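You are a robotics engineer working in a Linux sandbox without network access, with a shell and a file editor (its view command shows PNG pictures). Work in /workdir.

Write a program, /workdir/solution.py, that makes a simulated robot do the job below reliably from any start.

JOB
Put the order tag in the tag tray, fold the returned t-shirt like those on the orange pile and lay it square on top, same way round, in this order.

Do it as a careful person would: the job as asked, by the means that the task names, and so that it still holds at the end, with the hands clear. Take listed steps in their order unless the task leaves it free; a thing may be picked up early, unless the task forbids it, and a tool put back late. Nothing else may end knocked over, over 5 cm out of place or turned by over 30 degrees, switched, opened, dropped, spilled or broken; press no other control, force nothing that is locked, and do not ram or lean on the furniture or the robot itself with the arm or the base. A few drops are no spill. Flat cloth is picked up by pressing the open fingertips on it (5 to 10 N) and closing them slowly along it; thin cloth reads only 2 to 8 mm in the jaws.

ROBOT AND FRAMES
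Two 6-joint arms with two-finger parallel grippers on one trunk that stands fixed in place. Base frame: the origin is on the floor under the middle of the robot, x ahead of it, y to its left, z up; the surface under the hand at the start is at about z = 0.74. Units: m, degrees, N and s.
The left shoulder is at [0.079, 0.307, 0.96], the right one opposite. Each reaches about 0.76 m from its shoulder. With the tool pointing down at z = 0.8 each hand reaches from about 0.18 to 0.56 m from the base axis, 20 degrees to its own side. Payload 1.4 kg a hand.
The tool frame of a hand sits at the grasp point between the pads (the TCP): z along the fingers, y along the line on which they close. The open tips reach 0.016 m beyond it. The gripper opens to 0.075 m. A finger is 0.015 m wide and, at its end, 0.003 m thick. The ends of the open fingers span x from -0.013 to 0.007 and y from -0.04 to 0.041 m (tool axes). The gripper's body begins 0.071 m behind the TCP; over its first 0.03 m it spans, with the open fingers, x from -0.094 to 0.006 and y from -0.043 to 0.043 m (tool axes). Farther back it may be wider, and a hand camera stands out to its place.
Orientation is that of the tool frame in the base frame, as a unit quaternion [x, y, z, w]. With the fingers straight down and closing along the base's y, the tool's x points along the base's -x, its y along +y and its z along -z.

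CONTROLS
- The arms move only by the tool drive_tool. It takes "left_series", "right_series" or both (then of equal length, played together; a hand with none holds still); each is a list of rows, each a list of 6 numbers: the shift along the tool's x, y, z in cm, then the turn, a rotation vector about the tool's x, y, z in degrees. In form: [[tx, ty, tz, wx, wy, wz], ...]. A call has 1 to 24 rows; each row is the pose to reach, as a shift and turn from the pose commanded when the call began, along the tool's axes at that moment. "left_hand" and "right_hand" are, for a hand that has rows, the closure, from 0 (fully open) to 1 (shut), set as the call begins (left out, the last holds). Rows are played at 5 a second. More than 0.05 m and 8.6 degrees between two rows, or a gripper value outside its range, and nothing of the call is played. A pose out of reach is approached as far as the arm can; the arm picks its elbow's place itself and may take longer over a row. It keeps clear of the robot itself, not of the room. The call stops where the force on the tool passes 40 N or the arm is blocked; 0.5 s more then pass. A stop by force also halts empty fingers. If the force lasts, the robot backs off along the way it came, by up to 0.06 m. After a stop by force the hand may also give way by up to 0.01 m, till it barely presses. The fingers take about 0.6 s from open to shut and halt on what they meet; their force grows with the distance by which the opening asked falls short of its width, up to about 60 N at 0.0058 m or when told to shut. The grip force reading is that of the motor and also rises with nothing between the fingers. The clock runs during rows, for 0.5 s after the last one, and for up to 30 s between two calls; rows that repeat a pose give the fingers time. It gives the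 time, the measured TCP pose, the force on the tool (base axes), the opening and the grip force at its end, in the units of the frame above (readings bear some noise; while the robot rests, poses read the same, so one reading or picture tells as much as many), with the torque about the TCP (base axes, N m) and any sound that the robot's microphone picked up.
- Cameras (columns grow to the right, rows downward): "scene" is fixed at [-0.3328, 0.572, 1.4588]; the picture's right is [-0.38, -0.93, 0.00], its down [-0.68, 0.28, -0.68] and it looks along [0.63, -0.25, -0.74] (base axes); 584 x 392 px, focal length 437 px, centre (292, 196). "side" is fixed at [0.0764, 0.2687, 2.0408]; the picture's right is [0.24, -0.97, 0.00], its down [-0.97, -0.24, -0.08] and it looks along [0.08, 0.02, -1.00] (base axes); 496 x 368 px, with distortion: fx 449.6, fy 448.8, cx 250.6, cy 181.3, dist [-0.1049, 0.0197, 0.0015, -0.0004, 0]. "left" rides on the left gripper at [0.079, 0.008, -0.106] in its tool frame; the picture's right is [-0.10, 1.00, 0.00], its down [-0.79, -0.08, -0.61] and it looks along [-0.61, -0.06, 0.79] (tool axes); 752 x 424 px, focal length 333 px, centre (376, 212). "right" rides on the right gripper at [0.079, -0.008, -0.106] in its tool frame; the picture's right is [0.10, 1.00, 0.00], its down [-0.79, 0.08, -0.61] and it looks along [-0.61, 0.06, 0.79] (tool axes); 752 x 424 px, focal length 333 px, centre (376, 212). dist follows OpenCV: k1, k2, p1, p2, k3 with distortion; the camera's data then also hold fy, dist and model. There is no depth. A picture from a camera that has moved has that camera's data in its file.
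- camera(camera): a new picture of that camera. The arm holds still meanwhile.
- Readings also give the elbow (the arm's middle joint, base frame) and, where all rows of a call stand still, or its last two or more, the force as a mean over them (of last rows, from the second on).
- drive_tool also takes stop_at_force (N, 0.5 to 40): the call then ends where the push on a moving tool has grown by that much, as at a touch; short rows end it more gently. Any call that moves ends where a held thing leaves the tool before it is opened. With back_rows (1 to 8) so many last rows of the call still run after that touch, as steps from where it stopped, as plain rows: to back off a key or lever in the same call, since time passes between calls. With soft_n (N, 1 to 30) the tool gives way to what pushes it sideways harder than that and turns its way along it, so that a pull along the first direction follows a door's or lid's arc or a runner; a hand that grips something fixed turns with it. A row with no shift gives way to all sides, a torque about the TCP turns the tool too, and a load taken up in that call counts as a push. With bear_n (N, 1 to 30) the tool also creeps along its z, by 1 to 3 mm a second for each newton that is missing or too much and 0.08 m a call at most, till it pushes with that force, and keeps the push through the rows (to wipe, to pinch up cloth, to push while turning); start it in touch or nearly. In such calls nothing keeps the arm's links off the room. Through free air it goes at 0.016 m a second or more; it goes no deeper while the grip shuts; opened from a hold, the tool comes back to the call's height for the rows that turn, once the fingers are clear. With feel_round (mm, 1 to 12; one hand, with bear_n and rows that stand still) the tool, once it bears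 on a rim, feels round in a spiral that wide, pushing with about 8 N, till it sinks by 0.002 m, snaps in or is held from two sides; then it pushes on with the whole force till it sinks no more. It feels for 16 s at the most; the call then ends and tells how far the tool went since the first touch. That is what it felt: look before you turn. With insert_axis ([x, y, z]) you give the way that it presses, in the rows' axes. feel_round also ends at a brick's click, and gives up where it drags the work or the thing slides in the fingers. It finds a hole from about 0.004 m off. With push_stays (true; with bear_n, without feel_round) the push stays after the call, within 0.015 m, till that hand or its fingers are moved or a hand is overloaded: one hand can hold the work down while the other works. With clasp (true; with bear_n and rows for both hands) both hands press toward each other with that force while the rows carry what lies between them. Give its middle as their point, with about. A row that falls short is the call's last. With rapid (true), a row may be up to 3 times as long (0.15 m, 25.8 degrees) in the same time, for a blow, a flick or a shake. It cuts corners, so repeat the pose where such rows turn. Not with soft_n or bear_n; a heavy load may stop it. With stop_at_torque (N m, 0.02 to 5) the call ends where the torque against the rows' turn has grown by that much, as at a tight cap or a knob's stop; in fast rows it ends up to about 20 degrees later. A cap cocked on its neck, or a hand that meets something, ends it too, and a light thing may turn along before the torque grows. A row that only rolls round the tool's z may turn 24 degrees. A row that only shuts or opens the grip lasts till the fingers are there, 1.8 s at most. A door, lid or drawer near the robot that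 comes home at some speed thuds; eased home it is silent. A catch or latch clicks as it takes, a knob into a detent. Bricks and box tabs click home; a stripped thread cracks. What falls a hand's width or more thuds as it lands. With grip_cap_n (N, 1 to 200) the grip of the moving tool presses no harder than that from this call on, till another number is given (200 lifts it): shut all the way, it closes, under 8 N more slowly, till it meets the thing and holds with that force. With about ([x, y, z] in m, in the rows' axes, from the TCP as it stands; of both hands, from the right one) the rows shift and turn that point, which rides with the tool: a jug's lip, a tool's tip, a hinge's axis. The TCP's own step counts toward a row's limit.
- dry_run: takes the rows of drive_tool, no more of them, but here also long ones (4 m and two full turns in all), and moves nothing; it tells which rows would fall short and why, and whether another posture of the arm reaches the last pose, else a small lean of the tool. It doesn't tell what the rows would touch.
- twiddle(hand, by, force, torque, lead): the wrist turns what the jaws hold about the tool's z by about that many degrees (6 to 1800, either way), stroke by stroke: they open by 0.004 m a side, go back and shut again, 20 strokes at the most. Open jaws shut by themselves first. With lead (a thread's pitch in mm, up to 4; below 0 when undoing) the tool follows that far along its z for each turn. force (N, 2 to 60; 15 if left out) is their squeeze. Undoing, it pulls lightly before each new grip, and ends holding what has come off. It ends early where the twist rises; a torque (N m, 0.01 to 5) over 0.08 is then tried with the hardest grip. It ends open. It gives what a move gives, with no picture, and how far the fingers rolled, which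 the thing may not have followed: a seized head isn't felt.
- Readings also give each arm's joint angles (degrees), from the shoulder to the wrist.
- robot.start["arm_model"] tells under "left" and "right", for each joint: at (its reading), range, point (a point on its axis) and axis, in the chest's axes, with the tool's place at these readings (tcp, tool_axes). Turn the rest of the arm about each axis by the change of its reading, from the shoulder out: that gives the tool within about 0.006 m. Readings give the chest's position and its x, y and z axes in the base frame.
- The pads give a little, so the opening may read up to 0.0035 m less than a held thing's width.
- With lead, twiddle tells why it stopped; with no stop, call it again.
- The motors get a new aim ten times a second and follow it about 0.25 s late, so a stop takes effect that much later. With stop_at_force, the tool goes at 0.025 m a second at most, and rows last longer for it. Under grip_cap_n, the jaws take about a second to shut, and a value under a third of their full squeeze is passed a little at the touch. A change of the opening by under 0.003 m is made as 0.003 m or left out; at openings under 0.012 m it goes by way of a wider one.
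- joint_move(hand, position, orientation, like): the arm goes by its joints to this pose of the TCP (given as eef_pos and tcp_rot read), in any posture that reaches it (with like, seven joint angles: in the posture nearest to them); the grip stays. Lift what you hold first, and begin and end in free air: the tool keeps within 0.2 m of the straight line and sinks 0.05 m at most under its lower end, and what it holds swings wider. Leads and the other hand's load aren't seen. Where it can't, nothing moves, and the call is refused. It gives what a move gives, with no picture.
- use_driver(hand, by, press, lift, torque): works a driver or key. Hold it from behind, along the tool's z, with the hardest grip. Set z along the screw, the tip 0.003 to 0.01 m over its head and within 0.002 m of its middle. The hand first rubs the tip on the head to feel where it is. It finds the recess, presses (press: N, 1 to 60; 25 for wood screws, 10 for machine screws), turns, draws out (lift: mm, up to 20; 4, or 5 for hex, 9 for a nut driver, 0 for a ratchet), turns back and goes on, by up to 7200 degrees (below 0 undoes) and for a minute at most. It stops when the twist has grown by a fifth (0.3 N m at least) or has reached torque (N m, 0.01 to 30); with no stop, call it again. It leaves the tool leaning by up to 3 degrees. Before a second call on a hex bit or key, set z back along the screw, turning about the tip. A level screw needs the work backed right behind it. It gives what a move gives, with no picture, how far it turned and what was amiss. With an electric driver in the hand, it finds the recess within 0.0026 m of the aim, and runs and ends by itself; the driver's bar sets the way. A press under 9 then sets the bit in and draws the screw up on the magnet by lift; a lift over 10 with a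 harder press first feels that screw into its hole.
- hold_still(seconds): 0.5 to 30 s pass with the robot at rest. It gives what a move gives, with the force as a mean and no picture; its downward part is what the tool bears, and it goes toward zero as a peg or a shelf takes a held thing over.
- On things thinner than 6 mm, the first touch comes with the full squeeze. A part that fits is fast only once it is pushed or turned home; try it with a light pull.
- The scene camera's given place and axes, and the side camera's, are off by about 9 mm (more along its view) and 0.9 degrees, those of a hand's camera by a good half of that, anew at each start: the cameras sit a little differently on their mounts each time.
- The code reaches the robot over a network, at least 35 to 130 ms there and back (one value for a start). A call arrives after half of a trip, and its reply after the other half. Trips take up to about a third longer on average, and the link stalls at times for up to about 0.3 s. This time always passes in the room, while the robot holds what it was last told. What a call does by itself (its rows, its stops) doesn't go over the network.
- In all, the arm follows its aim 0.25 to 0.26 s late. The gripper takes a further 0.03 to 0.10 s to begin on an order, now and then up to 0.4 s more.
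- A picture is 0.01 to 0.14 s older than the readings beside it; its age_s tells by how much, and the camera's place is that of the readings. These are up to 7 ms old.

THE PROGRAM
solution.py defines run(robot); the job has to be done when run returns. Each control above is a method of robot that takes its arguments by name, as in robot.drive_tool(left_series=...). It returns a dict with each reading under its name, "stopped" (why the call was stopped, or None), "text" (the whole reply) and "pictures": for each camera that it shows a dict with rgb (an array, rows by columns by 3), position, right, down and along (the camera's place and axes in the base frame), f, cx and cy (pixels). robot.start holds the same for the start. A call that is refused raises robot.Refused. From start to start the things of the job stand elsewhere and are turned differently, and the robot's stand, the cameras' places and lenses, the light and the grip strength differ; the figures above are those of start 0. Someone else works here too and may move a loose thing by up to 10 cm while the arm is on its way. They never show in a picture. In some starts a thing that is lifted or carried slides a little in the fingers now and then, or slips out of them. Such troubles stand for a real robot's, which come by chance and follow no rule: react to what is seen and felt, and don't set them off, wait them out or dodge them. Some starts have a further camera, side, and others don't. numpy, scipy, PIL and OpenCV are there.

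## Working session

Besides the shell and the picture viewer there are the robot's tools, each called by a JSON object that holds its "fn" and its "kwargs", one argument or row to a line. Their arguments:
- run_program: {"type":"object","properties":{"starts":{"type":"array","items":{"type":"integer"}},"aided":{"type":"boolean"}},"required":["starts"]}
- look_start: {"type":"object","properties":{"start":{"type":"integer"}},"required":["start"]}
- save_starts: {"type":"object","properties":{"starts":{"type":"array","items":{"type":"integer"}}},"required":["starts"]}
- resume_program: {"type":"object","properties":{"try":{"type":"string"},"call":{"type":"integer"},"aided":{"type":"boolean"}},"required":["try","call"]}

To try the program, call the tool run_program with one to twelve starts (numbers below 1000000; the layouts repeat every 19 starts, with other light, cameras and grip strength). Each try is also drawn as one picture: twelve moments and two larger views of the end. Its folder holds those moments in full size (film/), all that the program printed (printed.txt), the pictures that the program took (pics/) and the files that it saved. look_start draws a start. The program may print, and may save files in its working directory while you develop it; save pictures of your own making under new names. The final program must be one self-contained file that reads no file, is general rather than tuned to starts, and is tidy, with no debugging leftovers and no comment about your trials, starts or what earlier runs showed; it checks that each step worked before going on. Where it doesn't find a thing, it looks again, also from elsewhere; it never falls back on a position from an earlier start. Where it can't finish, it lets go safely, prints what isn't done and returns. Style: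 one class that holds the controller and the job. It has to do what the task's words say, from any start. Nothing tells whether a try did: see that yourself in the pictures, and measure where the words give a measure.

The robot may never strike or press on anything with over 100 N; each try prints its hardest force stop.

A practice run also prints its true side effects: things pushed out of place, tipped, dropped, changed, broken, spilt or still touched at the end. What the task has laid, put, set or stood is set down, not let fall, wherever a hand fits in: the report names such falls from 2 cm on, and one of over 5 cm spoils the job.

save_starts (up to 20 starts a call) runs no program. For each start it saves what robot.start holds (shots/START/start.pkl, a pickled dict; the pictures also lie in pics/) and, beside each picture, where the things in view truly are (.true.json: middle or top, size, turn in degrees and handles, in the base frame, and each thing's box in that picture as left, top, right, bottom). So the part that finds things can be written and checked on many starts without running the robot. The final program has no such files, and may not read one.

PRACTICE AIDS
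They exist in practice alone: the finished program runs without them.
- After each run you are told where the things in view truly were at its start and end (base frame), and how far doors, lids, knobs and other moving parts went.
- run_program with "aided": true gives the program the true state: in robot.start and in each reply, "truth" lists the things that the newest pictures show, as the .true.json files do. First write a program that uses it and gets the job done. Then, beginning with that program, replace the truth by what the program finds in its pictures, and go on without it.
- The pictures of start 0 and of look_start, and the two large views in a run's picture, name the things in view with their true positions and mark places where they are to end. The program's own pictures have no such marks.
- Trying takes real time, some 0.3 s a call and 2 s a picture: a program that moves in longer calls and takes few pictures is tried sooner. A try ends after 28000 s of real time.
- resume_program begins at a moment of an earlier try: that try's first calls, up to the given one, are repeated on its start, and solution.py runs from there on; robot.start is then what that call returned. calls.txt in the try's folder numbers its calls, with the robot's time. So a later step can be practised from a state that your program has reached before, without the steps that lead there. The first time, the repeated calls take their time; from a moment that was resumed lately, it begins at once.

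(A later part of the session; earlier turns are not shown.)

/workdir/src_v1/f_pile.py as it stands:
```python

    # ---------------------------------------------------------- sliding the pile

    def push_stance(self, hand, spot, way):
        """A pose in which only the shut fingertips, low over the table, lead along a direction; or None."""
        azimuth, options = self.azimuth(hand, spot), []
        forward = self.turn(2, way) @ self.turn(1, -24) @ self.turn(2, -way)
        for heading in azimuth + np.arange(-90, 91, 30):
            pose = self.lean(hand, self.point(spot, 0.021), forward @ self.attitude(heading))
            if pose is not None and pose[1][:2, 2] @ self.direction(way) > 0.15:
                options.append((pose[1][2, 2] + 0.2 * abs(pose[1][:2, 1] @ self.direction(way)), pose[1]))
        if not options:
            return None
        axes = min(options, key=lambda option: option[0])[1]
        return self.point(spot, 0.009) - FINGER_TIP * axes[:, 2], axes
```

```bash
cd /workdir && cat src/d_cloth.py
```

```text
    # -------------------------------------------------------- seeing the t-shirt

    def clearance(self, points):
        """How far points are from the tray and the pile."""
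        return np.minimum.reduce([self.outside(box, points) for box in self.obstacles()])

    def room(self, points):
        """How far points are from the table's edge, the tray and the pile."""
        return np.minimum(-self.outside(self.table, points), self.clearance(points))

    def chart(self, views, height=0.005):
        """The t-shirt from above: cells that some picture shows as cloth and none as table."""
        grid = self.grid((-0.1, -0.9), (1.0, 0.8), CELL)
        seen = []
        for view in views:
            labels = view['labels'].copy()
            for thing in ('tray', 'pile'):
                corners = self.solid(thing, self.places[thing])
                corners[:, :2] += 0.12 * (corners[:, :2] - self.places[thing][:2])
                pixels = self.pixels_of(view, corners)
                if np.abs(pixels).max() < 5000:
                    hidden = cv2.fillConvexPoly(np.zeros_like(labels), cv2.convexHull(pixels.astype(np.int32)), 1)
                    labels[(hidden > 0) & (labels != TABLE)] = OTHER
            seen.append(self.sample(view, labels, grid, height))
        seen = np.array(seen)
        cloth = ((seen == CLOTH) | (seen == PRINT)).any(axis=0) & ~(seen == TABLE).any(axis=0)
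        cloth = self.morph(cloth & (self.outside(self.table, grid) < 0.002), cv2.MORPH_OPEN, 3)
        outlines = self.outlines(self.morph(cloth, cv2.MORPH_CLOSE, 5))
        if not outlines or max(map(cv2.contourArea, outlines)) * CELL ** 2 < 0.003:
            return None
        outline = max(outlines, key=cv2.contourArea)
        mask = cv2.fillPoly(np.zeros(cloth.shape, np.uint8), [outline], 1) > 0
        printed = self.morph(mask, cv2.MORPH_ERODE, 3) & ((seen == PRINT).sum(axis=0) > 0.5 * (seen == CLOTH).sum(axis=0))
        return {'grid': grid, 'mask': mask, 'points': grid[mask], 'print': grid[printed], 'views': views,
                'outline': grid[outline[:, 1], outline[:, 0]], 'middle': grid[mask].mean(axis=0),
                'area': mask.sum() * CELL ** 2, 'height': height}

    def watch(self, middle, height=0.005):
        """Look at the t-shirt, thought to lie round a place, from several sides."""
        for attempt in range(3):
            views = []
            for hand in HANDS:
                if self.radius(hand, middle) < 0.75 or attempt:
                    for swing, distance in ((-12, 0.36), (12, 0.2)) if hand == 'left' else ((12, 0.36), (-12, 0.2)):
                        views.append(self.peek(hand, self.lookout(hand, middle, swing * (1 + 2 * attempt), distance)))
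                self.rest([hand])
            shirt = self.chart(views + [self.shoot(camera) for camera in self.fixed_cameras], height)
            if shirt and (attempt or np.linalg.norm(shirt['middle'] - middle) < 0.2):
                return shirt
            middle = shirt['middle'] if shirt else middle
        raise RuntimeError('the t-shirt is not to be seen')

    def tips(self, shirt):
        """The corners of the outline, sharpest first: where each is, the way into the cloth and its sharpness."""
        outline, found = shirt['outline'], []
        near = np.linalg.norm(outline[:, None] - shirt['points'][::2], axis=2) < 0.04
        cover = near.sum(axis=1) * 2 * CELL ** 2 / (np.pi * 0.04 ** 2)
        for index in np.argsort(cover):
            if cover[index] < 0.4 and all(np.linalg.norm(outline[index] - tip['at']) > 0.06 for tip in found):
                inward = shirt['points'][::2][near[index]].mean(axis=0) - outline[index]
                found.append({'at': outline[index], 'inward': inward / np.linalg.norm(inward), 'cover': cover[index]})
        return found

    def edge_near(self, shirt, spot):
        """The point of the cloth's edge that is nearest to a spot, and the way into the cloth there."""
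        outline = shirt['outline']
        index = np.linalg.norm(outline - spot, axis=1).argmin()
        piece = outline[np.arange(index - 6, index + 7) % len(outline)]
        middle = piece.mean(axis=0)
        along, inward = np.linalg.svd(piece - middle)[2]
        near = shirt['points'][np.linalg.norm(shirt['points'] - middle, axis=1) < 0.02]
        return middle + along * (along @ (outline[index] - middle)), inward * np.sign(inward @ (near.mean(axis=0) - middle))

    @staticmethod
    def beyond(polygon, points):
        """How far points lie outside a polygon; negative within it."""
        edges = np.roll(polygon, -1, axis=0) - polygon
        spans = np.asarray(points)[..., None, :] - polygon
        shares = np.clip((spans * edges).sum(axis=-1) / (edges ** 2).sum(axis=-1), 0, 1)
        distances = np.linalg.norm(spans - shares[..., None] * edges, axis=-1).min(axis=-1)
        angles = np.degrees(np.arctan2(spans[..., 1], spans[..., 0]))
        winding = ShirtFolder.wrap(np.roll(angles, -1, axis=-1) - angles).sum(axis=-1)
        return np.where(np.abs(winding) > 180, -distances, distances)

    def match(self, shirt, polygon, turns=range(0, 360, 6)):
        """The place (x, y, turn) at which a pattern's outline best agrees with the cloth's."""
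        step, centre = 4 * CELL, polygon.mean(axis=0)
        cloth = cv2.resize(shirt['mask'].astype(np.float32), None, fx=0.25, fy=0.25, interpolation=cv2.INTER_AREA)
        distance = self.beyond(polygon - centre, self.grid((-0.4, -0.4), (0.405, 0.405), step)) / step
        kernel = (-distance * np.exp(-distance ** 2 / 3) + 0.05 * (distance < 0)).astype(np.float32)
        best = (-np.inf, None)
        for turn in turns:
            turned = cv2.warpAffine(kernel, cv2.getRotationMatrix2D((40, 40), -float(turn), 1), kernel.shape)
            score = cv2.filter2D(cloth, -1, turned, borderType=cv2.BORDER_CONSTANT)
            if score.max() > best[0]:
                spot = shirt['grid'][0, 0] + step * (np.array(np.unravel_index(score.argmax(), score.shape)) + 0.375)
                best = score.max(), [*self.to_base((*spot, turn), -centre), turn]
        outline = self.thinned(shirt['outline'], 250)
        terms = [(np.arange(3), lambda place: 1000 * self.beyond(polygon, self.to_local(place, outline)), 0.05)]
        return self.adjust(best[1], np.array([0.02, 0.02, 5]), terms, np.geomspace(15, 5, 6))

    def find_hem(self, shirt):
        """The two tips that a straight edge of the hem's length joins, square to straight sides; or None."""
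        best = (0.6, None)
        for first, second in itertools.permutations(self.tips(shirt), 2):
            length = np.linalg.norm(first['at'] - second['at'])
            if 0.25 < length < 0.35:
                place = (*(first['at'] + second['at']) / 2, self.bearing(first['at'] - second['at']) - 90)
                local = self.to_local(place, shirt['outline'])
                sides = [np.linspace((0.02, side * length / 2), (0.15, side * length / 2), 10) for side in (1, -1)]
                probes = np.array([np.linspace((0, -length / 2), (0, length / 2), 10), *sides])
                misses = np.linalg.norm(probes[:, :, None] - local, axis=-1).min(axis=-1)
                fit = (1 / (1 + (misses / [[0.02], [0.04], [0.04]]) ** 2)).mean(axis=1).prod()
                if fit > best[0] and self.to_local(place, shirt['middle'])[0] > 0.1:
                    best = fit, (first, second)
        return best[1]

    def realign(self, hand, shirt, spot):
        """How far from its charted place a hand's camera, close by, sees the cloth's edge round a spot."""
        view = self.shoot(hand)
        table = self.morph(self.morph(view['labels'] == TABLE, cv2.MORPH_OPEN, 3), cv2.MORPH_DILATE, 11)
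        edge = np.vstack(self.outlines(self.morph(view['labels'] == CLOTH, cv2.MORPH_OPEN, 5)) + [np.zeros((0, 2), int)])
        points = self.on_plane(view, self.rays_of(view, edge[table[edge[:, 1], edge[:, 0]]]), shirt['height'])
        points = self.thinned(points[np.linalg.norm(points - spot, axis=1) < 0.1], 80)
        if len(points) < 20:
            return np.zeros(2)
        outline = shirt['outline'][::3]
        terms = [(np.arange(2), lambda shift: 1000 * self.beyond(outline, points - shift), 2 / len(points))]
        return self.adjust(np.zeros(2), np.full(2, 0.004), terms, np.geomspace(25, 5, 6))

    # ------------------------------------------------------------ handling cloth

    def pinch_margin(self, hand, points):
        """Roughly how far within a hand's reach for a pinch the points lie."""
        radius = self.radius(hand, points)
        return np.minimum.reduce([PINCH_REACH - radius, radius - 0.18, self.outside(MOUNTING_PLATE, points) - 0.075,
                                  self.room(points) - 0.01])

    def pinch_stance(self, hand, spot, heading=None, height=0.0):
        """A pose with the fingertips on the cloth at a spot, as near to a heading (or its opposite) as can be."""
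        azimuth = self.azimuth(hand, spot)
        wish = azimuth if heading is None else azimuth + self.wrap(heading - azimuth, 180)
        headings = sorted(azimuth + np.arange(-100, 101, 10), key=lambda option: abs(option - wish))
        for most_tilt in (24, 44):
            pose = self.level_stance(hand, self.point(spot, height + 0.013), [wish, *headings], most_tilt)
            if pose is not None:
                return self.point(spot, height) - FINGER_TIP * pose[1][:, 2], pose[1]
        return None

    def close_stances(self, spots, headings, height=0.0):
        """Poses with level fingertips at a spot for each hand that leave the arms room, or None."""
        options = {}
        for hand, spot in spots.items():
            azimuth = self.azimuth(hand, spot)
            options[hand] = []
            for heading, tilt in itertools.product(azimuth + np.arange(-105, 106, 15), range(-28, 45, 8)):
                axes = self.attitude(heading, tilt)
                pose = self.point(spot, height) - FINGER_TIP * axes[:, 2], axes
                if all(self.reaches(hand, pose[0] + rise * UP, axes) for rise in (-0.004, 0.04)):
                    cost = abs(self.wrap(heading - headings[hand], 180)) + abs(tilt) + 0.1 * abs(heading - azimuth)
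                    options[hand].append((cost, pose, self.balls(hand, pose)))
        if not all(options.values()):
            return None
        if len(options) == 1:
            return {hand: min(choice, key=lambda option: option[0])[1] for hand, choice in options.items()}
        left, right = (np.array([option[2] for option in options[hand]]) for hand in HANDS)
        left, right = left[:, None, :, None], right[None, :, None]
        gaps = (np.linalg.norm(left[..., :3] - right[..., :3], axis=-1) - left[..., 3] - right[..., 3]).min(axis=(2, 3))
        costs = np.add.outer(*([option[0] for option in options[hand]] for hand in HANDS))
        best = np.unravel_index((costs - 8000 * np.minimum(gaps, 0.03)).argmin(), gaps.shape)
        return {hand: options[hand][index][1] for hand, index in zip(HANDS, best)} if gaps[best] > 0.008 else None

    def shifted(self, hand, pose, shift):
        """A pose moved by a level shift, and leaned if it then has to."""
        return self.lean(hand, pose[0] + np.r_[shift, 0], pose[1]) or pose

    def pinch(self, poses, shirt, opening=0.04):
        """Press the open fingertips on the cloth and close them; the aim's corrections, or None if one got none."""
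        shifts = {}
        for hand, (position, axes) in poses.items():
            self.travel(hand, self.lean(hand, position + 0.06 * UP, axes), 0.1, opening)
            shifts[hand] = self.realign(hand, shirt, position[:2])
        if max(map(np.linalg.norm, shifts.values())) > 0.035:
            return None
        # Leaning fingers slide forward as they bear down, so they start a little short.
        poses = {hand: self.shifted(hand, pose, shifts[hand] - 0.018 * pose[1][:2, 2]) for hand, pose in poses.items()}
        self.move({hand: [(position + 0.014 * UP, axes)] for hand, (position, axes) in poses.items()}, 0.12)
        self.move({hand: [self.correct(hand, (position + 0.005 * UP, axes))]
                   for hand, (position, axes) in poses.items()}, 0.1)
        self.holding.update(dict.fromkeys(poses, True))
        self.move({hand: [self.aimed(hand)] * 3 for hand in poses}, bear_n=6)
        self.set_jaws(poses, 0.0, bear_n=6, grip_cap_n=60)
        return shifts if all(self.has_cloth(hand) for hand in poses) else None

    def has_cloth(self, hand):
        return self.grip_width(hand) > 0.0008

    def let_go(self, hands, stroke=None, opening=0.025):
        """Open the fingers, stroke the pinched end flat if asked to, and draw them up out of the cloth."""
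        self.set_jaws(hands, opening)
        if stroke:
            self.move(stroke, 0.1)
        self.holding.update(dict.fromkeys(hands, False))
        self.move({hand: [self.lean(hand, self.aimed(hand)[0] + 0.07 * UP, self.aimed(hand)[1])] for hand in hands})

    def pair(self, middle, facing, width, height):
        """Poses of both hands side by side, on a line across the direction that they face."""
        poses = {}
        for hand, side in zip(HANDS, (0.5, -0.5)):
            spot = np.asarray(middle) + side * width * self.direction(facing + 90)
            roll = np.clip(0.7 * self.wrap(facing - self.azimuth(hand, spot)), -50, 50)
            poses[hand] = self.stance(hand, self.point(spot, height), roll)
        return poses

    def move_pair(self, steps, **options):
        poses = [pose for pose in (self.pair(*step) for step in steps) if all(pose.values())]
        return bool(poses) and self.move({hand: [pose[hand] for pose in poses] for hand in HANDS}, **options)

    # ----------------------------------------------------------------- spreading

    def hands_apart(self):
        return np.linalg.norm(self.actual('left')[0] - self.actual('right')[0])

    def lift_and_stretch(self, centre):
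        """Raise both pinches, part them till the cloth is taut and shake it; the taut width, or None if it slipped."""
        left, right = (self.aimed(hand)[0][:2] for hand in HANDS)
        middle, facing = (left + right) / 2, self.wrap(self.bearing(left - right) - 90)
        apart = np.linalg.norm(left - right)
        width = max(0.22, apart - 0.02)
        high = np.array([0.44, np.clip(centre[1], -0.1, 0.1)])
        self.move({hand: [self.lean(hand, self.aimed(hand)[0] + 0.05 * UP, self.aimed(hand)[1])] for hand in HANDS})
        if not self.move_pair([((middle + centre) / 2, 0.8 * facing, width, 0.22),
                               ((centre + high) / 2, 0.45 * facing, width, 0.38), (high, 0.0, width, HANG_HEIGHT)]):
            return None
        while width < 0.58 and width - self.hands_apart() < 0.015:
            width += 0.035
            if not self.move_pair([(high, 0.0, width, HANG_HEIGHT)]):
                return None
        width = self.hands_apart() - 0.012
        shaken = self.move_pair([(high, 0.0, width, HANG_HEIGHT - dip) for dip in (0, 0.09, 0, 0.09, 0, 0)], speed=0.6)
        return width if shaken and all(map(self.has_cloth, HANDS)) else None

    def best_lay(self, facings, rate):
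        """The end (x, y, facing) of a lay with the best rating; rate gets a function from its frame to the base's."""
        ends = self.grid((0.1, -0.5), (0.7, 0.5), 0.01).reshape(-1, 2)
        scores = np.array([rate(lambda ahead, across: ends + self.to_base((0, 0, facing), (ahead, across)))
                           - 1e-4 * abs(facing) for facing in facings])
        facing, end = np.unravel_index(scores.argmax(), scores.shape)
        return np.array([*ends[end], facings[facing]])

    def plan_trial_lay(self, width, depth=0.35):
        """Where the hands end that lay cloth of this width in front of them, so that its far tips can be pinched."""
        def rate(at):
            room = np.minimum.reduce([self.room(at(ahead, across)) for ahead in np.linspace(0, depth, 5)
                                      for across in np.linspace(-1, 1, 7) * (0.02 + (width + ahead / depth * (0.33 - width)) / 2)])
            reach = np.minimum.reduce([margin for hand, side in zip(HANDS, (0.5, -0.5)) for margin in (
                self.pinch_margin(hand, at(0, side * width)) + 0.01, HIGH_REACH - self.radius(hand, at(depth, side * width)))])
            far = np.minimum(*(self.pinch_margin(hand, at(depth - 0.02, side * 0.27))
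                               for hand, side in zip(HANDS, (0.5, -0.5))))
            return np.minimum(room, 0.03) + 3 * np.minimum(reach, 0.0) + 0.5 * np.minimum(far, 0.04)
        return self.best_lay(np.arange(-60.0, 61.0, 7.5), rate)

    def plan_final_lay(self):
        """Where the hands end that lay the t-shirt by its hem, collar towards the robot, for folding."""
        def rate(at):
            def least(measure, alongs, acrosses):
                return np.minimum.reduce([measure(at(-along, across)) for along in alongs for across in acrosses])
            body = least(self.clearance, np.linspace(-0.02, 0.38, 6), np.linspace(-0.157, 0.157, 5))
            sleeves = least(self.room, (0.23, 0.31), (-0.22, 0.22))
            overhang = -least(lambda points: -self.outside(self.table, points), (0, 0.39), (-0.1, 0.1))
            near = least(lambda points: self.outside(MOUNTING_PLATE, points) - 0.05, (0.37,), (-0.075, 0.075))
            far = np.minimum.reduce([PINCH_REACH - self.radius(hand, at(0, side * 0.075))
                                     for hand, side in zip(HANDS, (1, -1))])
            return (np.minimum(body - 0.025, 0) + 0.4 * np.minimum(sleeves - 0.02, 0) - 0.5 * np.maximum(overhang + 0.015, 0)
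                    + 2 * np.minimum(near, 0) + 2 * np.minimum(far, 0) + 0.2 * np.minimum(far, 0.03))
        return self.best_lay(np.arange(-45.0, 46.0, 5.0), rate)

    def plan_turning_lay(self, width):
        """Where the hands end that set the hem down in line with the robot's view, for either to take either end."""
        def rate(at):
            reach = np.minimum.reduce([self.pinch_margin(hand, at(0, side * width))
                                       for hand in HANDS for side in (0.5, -0.5)])
            room = np.minimum.reduce([self.room(at(-behind, across)) for behind in (0.0, 0.1, 0.2)
                                      for across in (-0.15, 0.0, 0.15)])
            return 2 * np.minimum(reach, 0.02) + np.minimum(room, 0.03)
        return self.best_lay(np.array([-90.0, 90.0]), rate)

    @staticmethod
    def descent(run, length):
        """Distances from the end and heights by which a hand lays down cloth that hangs from it."""
        return [(run, length + 0.02), *np.linspace((run - 0.012, min(run, length) - 0.01), (0.025, 0.028), 6), (0.0, 0.02)]

    def lay_out(self, width, end, depth):
        """Lay the hanging cloth so that it ends ahead of the hands by a depth, or behind them if that is negative."""
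        way, length = np.sign(depth) * self.direction(end[2]), abs(depth)
        run = max([run for run in np.arange(0.1, length + 0.02, 0.01)
                   if all(self.pair(end[:2] + (run + 0.01) * way, end[2], width, length + 0.02).values())], default=0.1)
        if self.move_pair([(end[:2] + run * way, end[2], width, HANG_HEIGHT - 0.04)], speed=0.15):
            self.call('hold_still', seconds=1.0)
            self.move_pair([(end[:2] + along * way, end[2], width, height) for along, height in self.descent(run, length)],
                           speed=0.18)
        self.let_go(HANDS, {hand: [self.shifted(hand, self.aimed(hand), -0.025 * way)] for hand in HANDS})
        return end[:2] + length / 2 * way

    def pair_grasp(self, first, second, swap=None):
        """Poses for the two hands to pinch two tips at once, or None; swap is a place that the left hand must avoid."""
        options = []
        for tips in ((first, second), (second, first)):
            across = self.wrap(self.bearing(tips[0]['at'] - tips[1]['at']) - 90)
            if abs(across) > 115 or (swap is not None and np.linalg.norm(tips[0]['at'] - swap)
                                     < np.linalg.norm(tips[1]['at'] - swap)):
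                continue
            spots = {hand: tip['at'] + 0.022 * tip['inward'] for hand, tip in zip(HANDS, tips)}
            poses = self.close_stances(spots, dict.fromkeys(HANDS, 0.5 * across))
            if poses:
                options.append((abs(across), poses))
        return min(options, key=lambda option: option[0])[1] if options else None

    def trial_grasp(self, shirt, held):
        """Poses to pinch two tips that lie far apart and far from where the cloth was last held, or None."""
        def promise(tips):
            fresh = sum(min([0.2] + [np.linalg.norm(tip['at'] - spot) for spot in held]) for tip in tips)
            return (min(np.linalg.norm(tips[0]['at'] - tips[1]['at']), 0.3) + 0.5 * fresh
                    - 0.5 * sum(tip['cover'] for tip in tips) + 0.02 * self.chance.random())
        for first, second in sorted(itertools.combinations(self.tips(shirt), 2), key=promise, reverse=True):
            poses = np.linalg.norm(first['at'] - second['at']) > 0.16 and self.pair_grasp(first, second)
            if poses:
                return poses
        return None

    def fetch(self, shirt):
        """Lift the t-shirt by a tip with one hand and lay it in a line where both can take its ends."""
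        middles = self.grid((0.15, -0.5), (0.65, 0.5), 0.02).reshape(-1, 2)
        best = (-np.inf, None)
        for angle in np.arange(20.0, 161.0, 10.0):
            half = 0.2 * self.direction(angle)
            room = np.minimum.reduce([self.room(middles + share * half) for share in np.linspace(-1, 1, 9)]) - 0.06
            reach = np.minimum(self.pinch_margin('left', middles + half), self.pinch_margin('right', middles - half))
            score = np.minimum(room, 0.03) + 2 * np.minimum(reach, 0.08) - 1e-4 * abs(angle - 90) - 0.05 * np.abs(middles[:, 1])
            if score.max() > best[0]:
                best = score.max(), (middles[score.argmax()] - half, middles[score.argmax()] + half)
        spots = [tip['at'] + 0.022 * tip['inward'] for tip in self.tips(shirt)] + list(shirt['points'][::50])
        spot, hand = next(((spot, hand) for spot in spots for hand in HANDS if self.pinch_margin(hand, spot) > 0.01
                           and self.pinch_stance(hand, spot)), (None, None))
        if hand is None:
            raise RuntimeError('the t-shirt is out of reach')
        start, end = best[1] if hand == 'left' else best[1][::-1]
        if self.pinch({hand: self.pinch_stance(hand, spot)}, shirt):
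            way = [(spot, 0.07), ((spot + shirt['middle']) / 2, 0.25), (shirt['middle'], 0.45), (start, 0.56),
                   *((end + share * (start - end), 0.025 + 0.47 * share ** 0.9) for share in np.linspace(1, 0, 7))]
            self.move({hand: [pose for pose in (self.stance(hand, self.point(*step)) for step in way) if pose]})
        self.let_go([hand])
        return (start + end) / 2

    def lies_flat(self, shirt):
        """The t-shirt's place if its body lies spread out, whatever its sleeves do; else None."""
        place = self.match(shirt, SHIRT)
        local = self.to_local(place, shirt['outline'])
        body = (local[:, 0] < 0.2) | (np.abs(local[:, 1]) < 0.1)
        misses = np.abs(self.beyond(SHIRT, local[body]))
        return place if np.percentile(misses, 90) < 0.02 and shirt['area'] > 0.115 else None

    def spread(self, middle):
        """Lay the t-shirt flat, face down, with its collar towards the robot; its chart and its place."""
        held, swap, by_hem = [], None, 0
        for _ in range(MOST_LAYS):
            shirt = self.watch(middle)
            place, middle = self.lies_flat(shirt), shirt['middle']
            face_up = len(shirt['print']) * CELL ** 2 > 0.0008
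            towards = place is not None and abs(self.wrap(place[2])) > 120
            if by_hem and towards and not face_up:
                return shirt, place
            hem = self.find_hem(shirt) if by_hem < 3 else None
            if swap is not None:
                hem = [min(self.tips(shirt), key=lambda tip: np.linalg.norm(tip['at'] - spot)) for spot in held]
            poses = hem and self.pair_grasp(*hem, swap)
            by_hem = by_hem + 1 if poses else 0
            poses = poses or self.trial_grasp(shirt, held)
            held, swap = [], None
            if not poses:
                middle = self.fetch(shirt)
                continue
            behind = self.to_local((*poses['left'][0][:2], self.bearing(poses['left'][0] - poses['right'][0]) - 90),
                                   middle)[0] < 0
            width = self.pinch(poses, shirt) and self.lift_and_stretch(middle)
            if not width:
                self.let_go(HANDS)
                by_hem = 0
                continue
            turn_over = by_hem and face_up and behind
            end, depth = ((self.plan_turning_lay(width), -0.3) if turn_over else (self.plan_final_lay(), -0.42) if by_hem
                          else (self.plan_trial_lay(width), 0.35))
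            middle = self.lay_out(width, end, depth)
            held = self.to_base(end, [(0, width / 2), (0, -width / 2)])
            if turn_over:
                swap, by_hem = held[0], 0
        raise RuntimeError('the t-shirt is not spread out')
```

```bash
cd /workdir && cat src/e_fold.py src/f_pile.py; cat src/z_dev.py; cat mk.sh; cat src/s14.py
```

```text
    # ------------------------------------------------------------------- folding

    def hinge(self, hand, first, last):
        """Poses from a pinch over to where it is set down, as if the cloth turned on a hinge half way."""
        rise = 0.42 * np.linalg.norm(last[0] - first[0]) * UP
        way = [(self.between(first, last, share), lift)
               for share, lift in ((0.04, 0.2), (0.2, 0.65), (0.4, 1.0), (0.6, 1.0), (0.8, 0.6))]
        return [first, *(self.lean(hand, position + lift * rise, axes) for (position, axes), lift in way), last]

    def passable(self, ways):
        """Whether the hands reach all their waypoints and leave each other room there."""
        return all(map(all, ways.values())) and (
            len(ways) == 1 or all(self.arms_gap(dict(zip(ways, poses))) > 0.004 for poses in zip(*ways.values())))

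    def plan_fold(self, spots, goals, onward, rest):
        """Waypoints that turn the cloth over, from spots to goals, and end with a stroke onward; or None."""
        firsts = self.close_stances(spots, dict.fromkeys(spots, onward + 90))
        stroke = 0.03 * self.direction(onward)
        goals = {hand: goal + stroke for hand, goal in goals.items()}
        for angle in (45, 30, 15, None, 0) if firsts else ():
            if angle is None:
                lasts = self.close_stances(goals, dict.fromkeys(goals, onward + 90), rest) or {None: None}
            else:
                tip = self.turn(2, onward) @ self.turn(1, angle) @ self.turn(2, -onward)
                lasts = {hand: self.lean(hand, self.point(goals[hand], rest + angle / 6000)
                                         - FINGER_TIP * tip @ axes[:, 2], tip @ axes) for hand, (_, axes) in firsts.items()}
            if all(lasts.values()):
                ways = {hand: self.hinge(hand, firsts[hand], self.shifted(hand, last, -stroke)) + [last]
                        for hand, last in lasts.items()}
                if self.passable(ways):
                    return ways
        return None

    def fold_over(self, ways, shirt, opening):
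        """Pinch the cloth, turn it over, and stroke its end flat on letting go; whether it stayed in the fingers."""
        shifts = self.pinch({hand: way[0] for hand, way in ways.items()}, shirt, opening)
        if shifts:
            ways = {hand: [(position + np.r_[shifts[hand], 0], axes) for position, axes in way]
                    for hand, way in ways.items()}
        held = shifts and self.move({hand: way[1:-1] for hand, way in ways.items()}, 0.15)
        self.let_go(ways, held and {hand: way[-1:] for hand, way in ways.items()}, 0.02)
        return bool(held)

    def mirrored(self, shirt, place, side, along, crease):
        """The spot to pinch on a side's edge, at a distance from the hem, and where it goes to fold on a crease."""
        local = self.to_local(place, shirt['outline'])
        near = local[np.abs(local[:, 0] - along) < 0.006]
        edge, inward = self.edge_near(shirt, self.to_base(place, near[(side * near[:, 1]).argmax()]))
        along, across = self.to_local(place, edge) * [1, side]
        return edge + 0.011 * inward, self.to_base(place, (along, side * (2 * crease - across + 0.022)))

    def fold_side(self, shirt, place, side, crease):
        """Fold in what sticks out on one side, with both hands if they reach; False if nothing does."""
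        along, across = (self.to_local(place, shirt['points']) * [1, side]).T
        hem, moves = np.percentile(along, 0.5), []
        if across[along < hem + 0.06].max() > crease + 0.035:
            moves.append(self.mirrored(shirt, place, side, hem + 0.025, crease - 0.004))
        along, across = along[along > hem + 0.06], across[along > hem + 0.06]
        if across.max() > crease + 0.035:
            moves.append(self.mirrored(shirt, place, side, along[across > across.max() - 0.03].mean(), crease))
        onward = place[2] - 90 * side
        choices = [dict(zip(hands, moves)) for hands in (HANDS, HANDS[::-1]) if len(moves) == 2]
        choices += [{hand: move} for move in moves for hand in sorted(HANDS, key=lambda hand: self.radius(hand, move[0]))]
        for choice in choices:
            ways = self.plan_fold(*({hand: move[part] for hand, move in choice.items()} for part in (0, 1)), onward, 0.014)
            if ways:
                self.fold_over(ways, shirt, 0.028)
                break
        return bool(moves)

    def fold_sides(self, shirt, place):
        """Fold in both sides till only a strip is left; its chart, or None."""
        crease = FOLD_AT
        for side in (1, -1):
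            for _ in range(5):
                if not self.fold_side(shirt, place, side, crease):
                    break
                shirt = self.watch(shirt['middle'])
            else:
                return None
            folded = np.percentile(side * self.to_local(place, shirt['points'])[:, 1], 98)
            crease = FOLD_AT + np.clip(FOLD_AT - folded, -0.008, 0.008)
        return shirt

    def corner_spots(self, shirt, place, end, inset, margin):
        """For each hand, a spot near its corner at one end (1: the collar's, -1: the other) of the folded t-shirt."""
        local = self.to_local(place, shirt['points']) * [end, 1]
        spots = {}
        for hand, side in zip(HANDS, (-1, 1)):
            tail = local[local[:, 0] > np.percentile(local[:, 0], 99) - 0.06]
            across = side * (np.percentile(side * tail[:, 1], 97) - margin)
            along = local[np.abs(local[:, 1] - across) < 0.005, 0].max() - inset
            spots[hand] = self.to_base(place, (end * along, across))
        return spots

    def fold_half(self, shirt, place):
        """Bring the hem over to the shoulders with both hands; whether that was done."""
        for inset in (0.015, 0.025, 0.038, 0.05):
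            spots = self.corner_spots(shirt, place, -1, inset, 0.01)
            goals = {hand: self.to_base(place, (0.405 - inset, self.to_local(place, spot)[1]))
                     for hand, spot in spots.items()}
            ways = self.plan_fold(spots, goals, place[2], 0.025)
            if ways:
                return self.fold_over(ways, shirt, 0.035)
        return False

    # ---------------------------------------------------------- sliding the pile

    def track_pile(self, hands=None):
        """Find the pile again near where it is thought to be."""
        guess = self.places['pile']
        for attempt in range(1, 4):
            views = [self.peek(hand, self.lookout(hand, guess, swing * attempt, 0.14, 0.32, -2 * swing))
                     for hand in hands or [self.nearer_hand(guess)] for swing in (-10, 10)]
            terms = [(np.arange(3), lambda place, view=view, eye=self.eye(view), blob=blob:
                      self.shape_misfit(view, eye, 'pile', place, blob), 1.0)
                     for view, blob in self.sightings(views, 'pile', guess, 0.16)]
            if len(terms) >= 2:
                fits = [self.adjust(guess + [0, 0, turn], np.array([0.05, 0.05, 60]), terms, np.geomspace(40, 4, 9))
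                        for turn in (0, -20, 20)]
                self.places['pile'] = max(fits, key=lambda place: sum(
                    (1 / (1 + (misfit(place) / 2) ** 2)).sum() for _, misfit, _ in terms))
                return views
        raise RuntimeError('the pile is not to be seen')

    def push_attitudes(self):
        """Tool axes, best first, in which only the shut fingertips lead along x, each with the TCP's offset."""
        options, normals = [], np.r_[self.direction(np.array([-10, 10])), np.zeros((1, 2))]
        for lean, towards, roll in itertools.product(range(6, 55, 6), range(-80, 81, 20), range(0, 360, 15)):
            axes = self.turn(2, towards) @ self.turn(1, -lean) @ self.turn(2, roll) @ TOOL_DOWN
            end, body = FINGER_END @ axes.T, FINGER_BODY @ axes.T
            lead, floor = end[end[:, 0].argmax()], end[:, 2].min()
            gap = ((lead - body) @ normals).min()
            if gap > 0.002 and lead[2] - floor < 0.01 and body[:, 2].min() - floor > 0.004:
                options.append((min(gap, 0.02) - 0.5 * (lead[2] - floor) - 1e-4 * lean, axes,
                                np.array([-lead[0], -lead[1], 0.005 - floor])))
        return [option[1:] for option in sorted(options, key=lambda option: -option[0])]

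    def push_poses(self, hand, spots, normal, check):
        """Poses, all in one attitude, with the fingertips leading along a normal at the spots; or None."""
        turn = self.turn(2, normal)
        for axes, offset in self.push_attitudes:
            poses = [(self.point(spot, 0) + turn @ offset, turn @ axes) for spot in spots]
            if all(check(hand, *pose) for pose in poses):
                return poses
        return None

    def push_reach(self):
        """How far from its shoulder a hand can push, for normals every ten degrees off the arm's direction."""
        reach = np.zeros(37)
        for index in range(19):
            for radius in np.arange(0.7, 0.2, -0.015):
                if self.push_poses('left', [BASE['left'][:2] + (radius, 0)], 10 * index, self.within_joints):
                    reach[index] = reach[36 - index] = radius
                    break
        return reach

    def push_moves(self):
        """Pushes in the pile's frame, as rows: contact, normal, the fingertips' stroke, and the pile's shift and turn."""
        rows = []
        for normal, offset, slant, length in itertools.product(
                (0, 90, 180, 270), (-0.07, -0.045, -0.02, 0.0, 0.02, 0.045, 0.07), (-15, 0, 15), (0.02, 0.045, 0.08)):
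            depth, span = PILE_FOOT / 2 if normal % 180 == 0 else PILE_FOOT[::-1] / 2
            start = np.array([-depth, offset * span / 0.1])
            stroke, place, contact = length * self.direction(slant), np.zeros(3), start.copy()
            for _ in range(8):
                # Quasi-static pushing: the force keeps within the friction cone, and the tip slides if it has to.
                step, lever = self.to_local((0, 0, place[2]), stroke / 8), np.array([-contact[1], contact[0]])
                mobility = np.eye(2) + np.outer(lever, lever) / PILE_GYRATION ** 2
                force = np.linalg.solve(mobility, step)
                force = np.array([1.0, np.clip(force[1] / force[0], -PUSH_FRICTION, PUSH_FRICTION)])
                force *= step[0] / (mobility @ force)[0]
                contact[1] += step[1] - (mobility @ force)[1]
                place = np.r_[self.to_base(place, force), place[2] + np.degrees(lever @ force / PILE_GYRATION ** 2)]
            if abs(place[2]) < 24 and abs(contact[1]) < span - 0.012:
                frame = (0, 0, normal)
                rows.append([*self.to_base(frame, start), normal + place[2] / 2, *self.to_base(frame, stroke),
                             *self.to_base(frame, place[:2]), place[2]])
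        return np.array(rows)

    @staticmethod
    def spots_of(places, local):
        """Points given in the frames of many places, in the base frame."""
        turn, local = np.exp(1j * np.radians(places[..., 2])), np.asarray(local)
        spots = places[..., 0] + 1j * places[..., 1] + turn * (local[..., 0] + 1j * local[..., 1])
        return np.stack([spots.real, spots.imag], axis=-1)

    def push_margin(self, hand, places, moves):
        """How far within a hand's reach pushes are, at these places of the pile."""
        margins = []
        for share in (-0.2, 1.0):
            spots = self.spots_of(places, moves[..., :2] + share * moves[..., 3:5])
            away = spots - BASE[hand][:2]
            off = (places[..., 2] + moves[..., 2] - np.degrees(np.arctan2(away[..., 1], away[..., 0]))) % 360
            margins += [np.interp(off, np.arange(0, 361, 10), self.push_reach) - 0.01 - self.radius(hand, spots),
                        self.radius(hand, spots) - 0.22, self.outside(MOUNTING_PLATE, spots) - 0.09]
        return np.minimum.reduce(margins)

    def plan_pushes(self, miss, boxes):
        """First pushes, best first, of short series that bring the pile to where it misses least, clear of boxes."""
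        moves = self.push_moves
        rim = PILE_FOOT / 2 * np.array([(x, y) for x in (-1, -0.5, 0, 0.5, 1) for y in (-1, -0.5, 0, 0.5, 1)
                                        if 1 in (abs(x), abs(y))])
        backs = moves[:, :2] - self.direction(moves[:, 2]).T * np.array([0.02, 0.06])[:, None, None]
        places, firsts, costs, ranked = self.places['pile'][None], np.array([-1]), np.zeros(1), []

        def cramping(places):
            spots = self.spots_of(places[:, None], rim)
            room = np.minimum.reduce([-self.outside(self.table, spots)] + [self.outside(box, spots) for box in boxes])
            return np.maximum(0.025 - room.min(axis=1), 0)

        allowed = cramping(places)[0] + 0.003
        for _ in range(12):
            margin = np.maximum(*(self.push_margin(hand, places[:, None], moves) for hand in HANDS))
            for box, back in itertools.product(boxes, backs):
                margin[self.outside(box, self.spots_of(places[:, None], back)) < 0.025] = -1
            old, move = np.nonzero(margin > 0)
            firsts = np.where(firsts[old] < 0, move, firsts[old])
            costs = costs[old] + PUSH_COST + 0.3 * np.maximum(0.03 - margin[old, move], 0)
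            places = np.c_[self.spots_of(places[old], moves[move, 5:7]), places[old, 2] + moves[move, 7]]
            totals = costs + miss(places)
            order = np.argsort(totals)
            cells = np.round(places[order] / [0.012, 0.012, 6]) @ [1, 1e3, 1e6]
            order = order[np.sort(np.unique(cells, return_index=True)[1])][:1500]
            order = order[cramping(places[order]) <= allowed][:300]
            places, firsts, costs = places[order], firsts[order], costs[order]
            ranked += zip(totals[order], firsts)
            if not len(order) or costs.min() > min(ranked)[0]:
                break
        now = miss(self.places['pile'][None])[0]
        return [moves[first] for first in dict.fromkeys(first for total, first in sorted(ranked) if total < now)]

    def push_pile(self, move):
        """Make a push with the shut fingertips against the lowest shirt; False if no hand can."""
        place = self.places['pile']
        contact, normal = self.to_base(place, move[:2]), place[2] + move[2]
        stroke, back = self.to_base((0, 0, place[2]), move[3:5]), -0.03 * self.direction(normal)
        for hand in sorted(HANDS, key=lambda hand: -self.push_margin(hand, place, move)):
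            poses = self.push_poses(hand, [contact + back, contact, contact + 1.1 * stroke], normal, self.reaches)
            above = poses and self.lean(hand, poses[0][0] + 0.09 * UP, poses[0][1])
            if above:
                self.travel(hand, above, 0.15, 0.0)
                if (self.move({hand: [(poses[0][0] + 0.015 * UP, poses[0][1])]}, 0.12)
                        and self.move({hand: [self.correct(hand, poses[0])]}, 0.08)):
                    self.move({hand: [self.correct(hand, pose) for pose in poses[1:]]}, 0.07)
                    self.places['pile'] = np.r_[self.to_base(place, move[5:7]), place[2] + move[7]]
                position, axes = self.aimed(hand)
                self.move({hand: [self.lean(hand, position + np.r_[back, rise], axes) for rise in (0.01, 0.1)]}, 0.15)
                return True
        return False

    def slide_pile(self, miss, enough, boxes):
        """Push the pile along, looking after each push, till its place misses by little enough; what it then misses."""
        for _ in range(MOST_PUSHES):
            if miss(self.places['pile'][None])[0] <= enough:
                break
            if not any(map(self.push_pile, self.plan_pushes(miss, boxes)[:12])):
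                break
            self.track_pile()
        return miss(self.places['pile'][None])[0]

    # -------------------------------------------------------------------- piling

    def beyond_both_hands(self, places):
        """By how much places of the pile are too far off, or too much turned, for both hands to lay on it."""
        excess = [self.radius(hand, self.spots_of(places, (along, side * 0.075))) - reach
                  for hand, side in zip(HANDS, (1, -1)) for along, reach in ((0.125, 0.73), (-0.105, 0.66))]
        excess += [0.08 - self.outside(MOUNTING_PLATE, self.spots_of(places, (-0.105, side * 0.075))) for side in (1, -1)]
        excess.append(0.003 * (np.abs(self.wrap(places[:, 2])) - 50))
        return np.maximum(np.maximum.reduce(excess), 0)

    def plan_carry(self, shirt, place):
        """Waypoints that take the folded t-shirt by the corners of its fold, hang it and lay it on the pile; or None."""
        pile, top = self.places['pile'], SIZES['pile'][2]
        spots = self.corner_spots(shirt, place, -1, 0.005, 0.016)
        firsts = self.close_stances(spots, dict.fromkeys(HANDS, place[2] + 90))
        if not firsts:
            return None
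        fold = self.to_local(place, list(spots.values()))
        length = SHIRT_LENGTH - fold[:, 0].mean()
        across = dict(zip(HANDS, -fold[:, 1] * (1 + 0.004 / np.ptp(fold[:, 1]))))
        ends = {hand: self.to_base(pile, (0.004 - length / 2, across[hand])) for hand in HANDS}
        back, ahead = np.r_[self.direction(place[2]), 0], np.r_[self.direction(pile[2]), 0]
        turn = self.turn(2, pile[2] - place[2] - 180)
        for outward in (0, 10, 20, 30, 45):
            ways = {}
            for hand, side in zip(HANDS, (1, -1)):
                position, axes = firsts[hand]
                ways[hand] = [firsts[hand]] + [self.lean(hand, position + along * back + height * UP, axes) for along, height in (
                    (0.005, 0.03), (0.05, 0.11), (0.12, 0.19), (0.13, length + top + 0.03))]
                axes = self.turn(2, pile[2]) @ self.turn(0, -side * outward) @ self.turn(2, -pile[2]) @ turn @ axes
                for along, height in [(length + 0.01, length + 0.025)] + self.descent(length + 0.01, length - 0.015):
                    tip = self.point(ends[hand], top + height - 0.004) + along * ahead
                    pose = self.lean(hand, tip - FINGER_TIP * axes[:, 2], axes)
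                    ways[hand].append(pose and self.lean(hand, tip - FINGER_TIP * pose[1][:, 2], pose[1]))
            if self.passable(ways):
                return ways
        return None

    def carry_to_pile(self, shirt, place):
        """Lay the folded t-shirt on the pile, turning it face up; whether it was let go there."""
        ways = self.plan_carry(shirt, place)
        shifts = ways and self.pinch({hand: way[0] for hand, way in ways.items()}, shirt, 0.05)
        held = shifts and self.move({hand: [self.shifted(hand, pose, (shifts[hand] - shifts[self.other(hand)]) / 2)
                                            for pose in way[1:]] for hand, way in ways.items()}, 0.14)
        if ways:
            self.let_go(HANDS, opening=0.035)
        return bool(held)


import pickle, time, traceback
class Dev(ShirtFolder):
    def __init__(s, robot):
        super().__init__(robot); s.n=0; s.f=open('trace.txt','w'); s.lf=open('log.pkl','wb'); s.truth={}; s.keep(robot.start); s.t0=time.time()
        s.dump('start',None,{k:v for k,v in robot.start.items() if k!='pictures'},list(robot.start['pictures']))
    def keep(s,r):
        for t in r.get('truth') or []:
            if t['name'].startswith('folded') and t['centre'][2]<0.785: continue
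            s.truth[t['name']]=t
    def dump(s,*a): pickle.dump((s.n,)+a,s.lf); s.lf.flush()
    def say(s,*a): print(f"[{s.n}] t={s.reading['time_s']:.0f}/{time.time()-s.t0:.0f}",*[np.round(x,3) if isinstance(x,(np.ndarray,float)) else x for x in a],file=s.f,flush=True)
    def call(s,control,**k):
        r=super().call(control,**k); s.n+=1; s.keep(r); s.lastreply=r
        d={a:b for a,b in r.items() if a not in('pictures','text')}
        if control=='camera':
            p=dict(r['pictures'][k['camera']]); p['rgb']=cv2.imencode('.jpg',p['rgb'][:,:,::-1],[1,96,cv2.IMWRITE_JPEG_SAMPLING_FACTOR,cv2.IMWRITE_JPEG_SAMPLING_FACTOR_444])[1]; d['pictures']={k['camera']:p}
        s.dump(control,k,d,dict(s.command))
        if r.get('stopped'): s.say('STOP',r['stopped'])
        return r
    def keep_track(s,hand,stopped,options):
        c=s.command[hand]; ok=super().keep_track(hand,stopped,options)
        if not ok: s.say('SHORT',hand,'cmd',c[0],'read',s.read_pose(hand)[0],s.angle_between(c[1],s.read_pose(hand)[1]),s.reading[hand+'_wrist_force'])
        return ok
    def data(s,tag,d): s.dump('data',tag,d,None)
    def watch(s,*a,**k):
        sh=super().watch(*a,**k); s.record(sh); return sh
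    def record(s,sh,**k):
        t=s.truth.get('returned t-shirt',{}); s.data('shirt',dict(outline=sh['outline'],print=sh['print'],truth=t,views=[v['n'] for v in sh['views']],**k)); s.say('shirt area',sh['area'],'open',t.get('lies_open'))
    def shoot(s,c):
        v=super().shoot(c); v['n']=s.n; return v
    def realign(s,h,*a):
        r=super().realign(h,*a); s.ra[h]=r; return r
    ra={}
    def pinch(s,poses,*a,**k):
        ok=super().pinch(poses,*a,**k); s.data('pinch',{h:p[0]+0.015*p[1][:,2] for h,p in poses.items()})
        for h,p in poses.items(): s.say('pinch',h,p[0][:2],'shift',np.round(s.ra[h]*1000),'miss',np.round((s.actual(h)[0]-p[0]-np.r_[s.ra[h],0])*1000),'tilt',round(np.degrees(np.arccos(-p[1][2,2]))),'w',s.grip_width(h))
        return ok
    def lay_out(s,*a): s.say('lay',*a); return super().lay_out(*a)
    def state(s,tag): s.dump('state',tag,{k:v for k,v in s.__dict__.items() if k in('errors','places','table','truth','holding')},None)
def run(robot):
    s=Dev(robot)
    try: main(s)
    except Exception: s.say(traceback.format_exc())
    s.state('end'); s.say('end')
def restore(s,errors,places,table):
    s.errors={k:np.array(v) for k,v in errors.items()}; s.places={k:np.array(v) for k,v in places.items()}; s.table=np.array(table)
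    s.fixed_cameras=[k for k in errors if k not in HANDS]; s.state('restored')
#!/bin/bash
cd /workdir; cat src/[a-h]_*.py src/z_dev.py "$@" > solution.py; python -m py_compile solution.py
STATE= ({'left': [-0.3546, -0.3239, 0.0085, -0.0041, 0.0052, -0.0019, 0.7808, 1.3576, -0.232, 1.9483, -0.9933, -2.0678], 'right': [-0.1858, -0.4229, -0.1071, 0.0053, 0.0025, -0.0023, -0.1742, 1.3609, -0.7633, 0.5186, 1.2946, 0.8637], 'scene': [0.0584, -0.002, 0.1202, 0.0011, -0.0055, 0.0035, 0.0, 0.0, 0.0, 0.0, 0.0, 0.0], 'side': [0.0408, 0.6864, 0.2876, -0.0, -0.0036, -0.0038, 0.0, 0.0, 0.0, 0.0, 0.0, 0.0]}, {'tray': [0.5114, 0.2471, 90.3948], 'tag': [0.5195, 0.2533, -3.331], 'pile': [0.4171, -0.4625, 21.0304]}, [0.5639, -0.1411, 0.345, 0.685, 1.3007])
```

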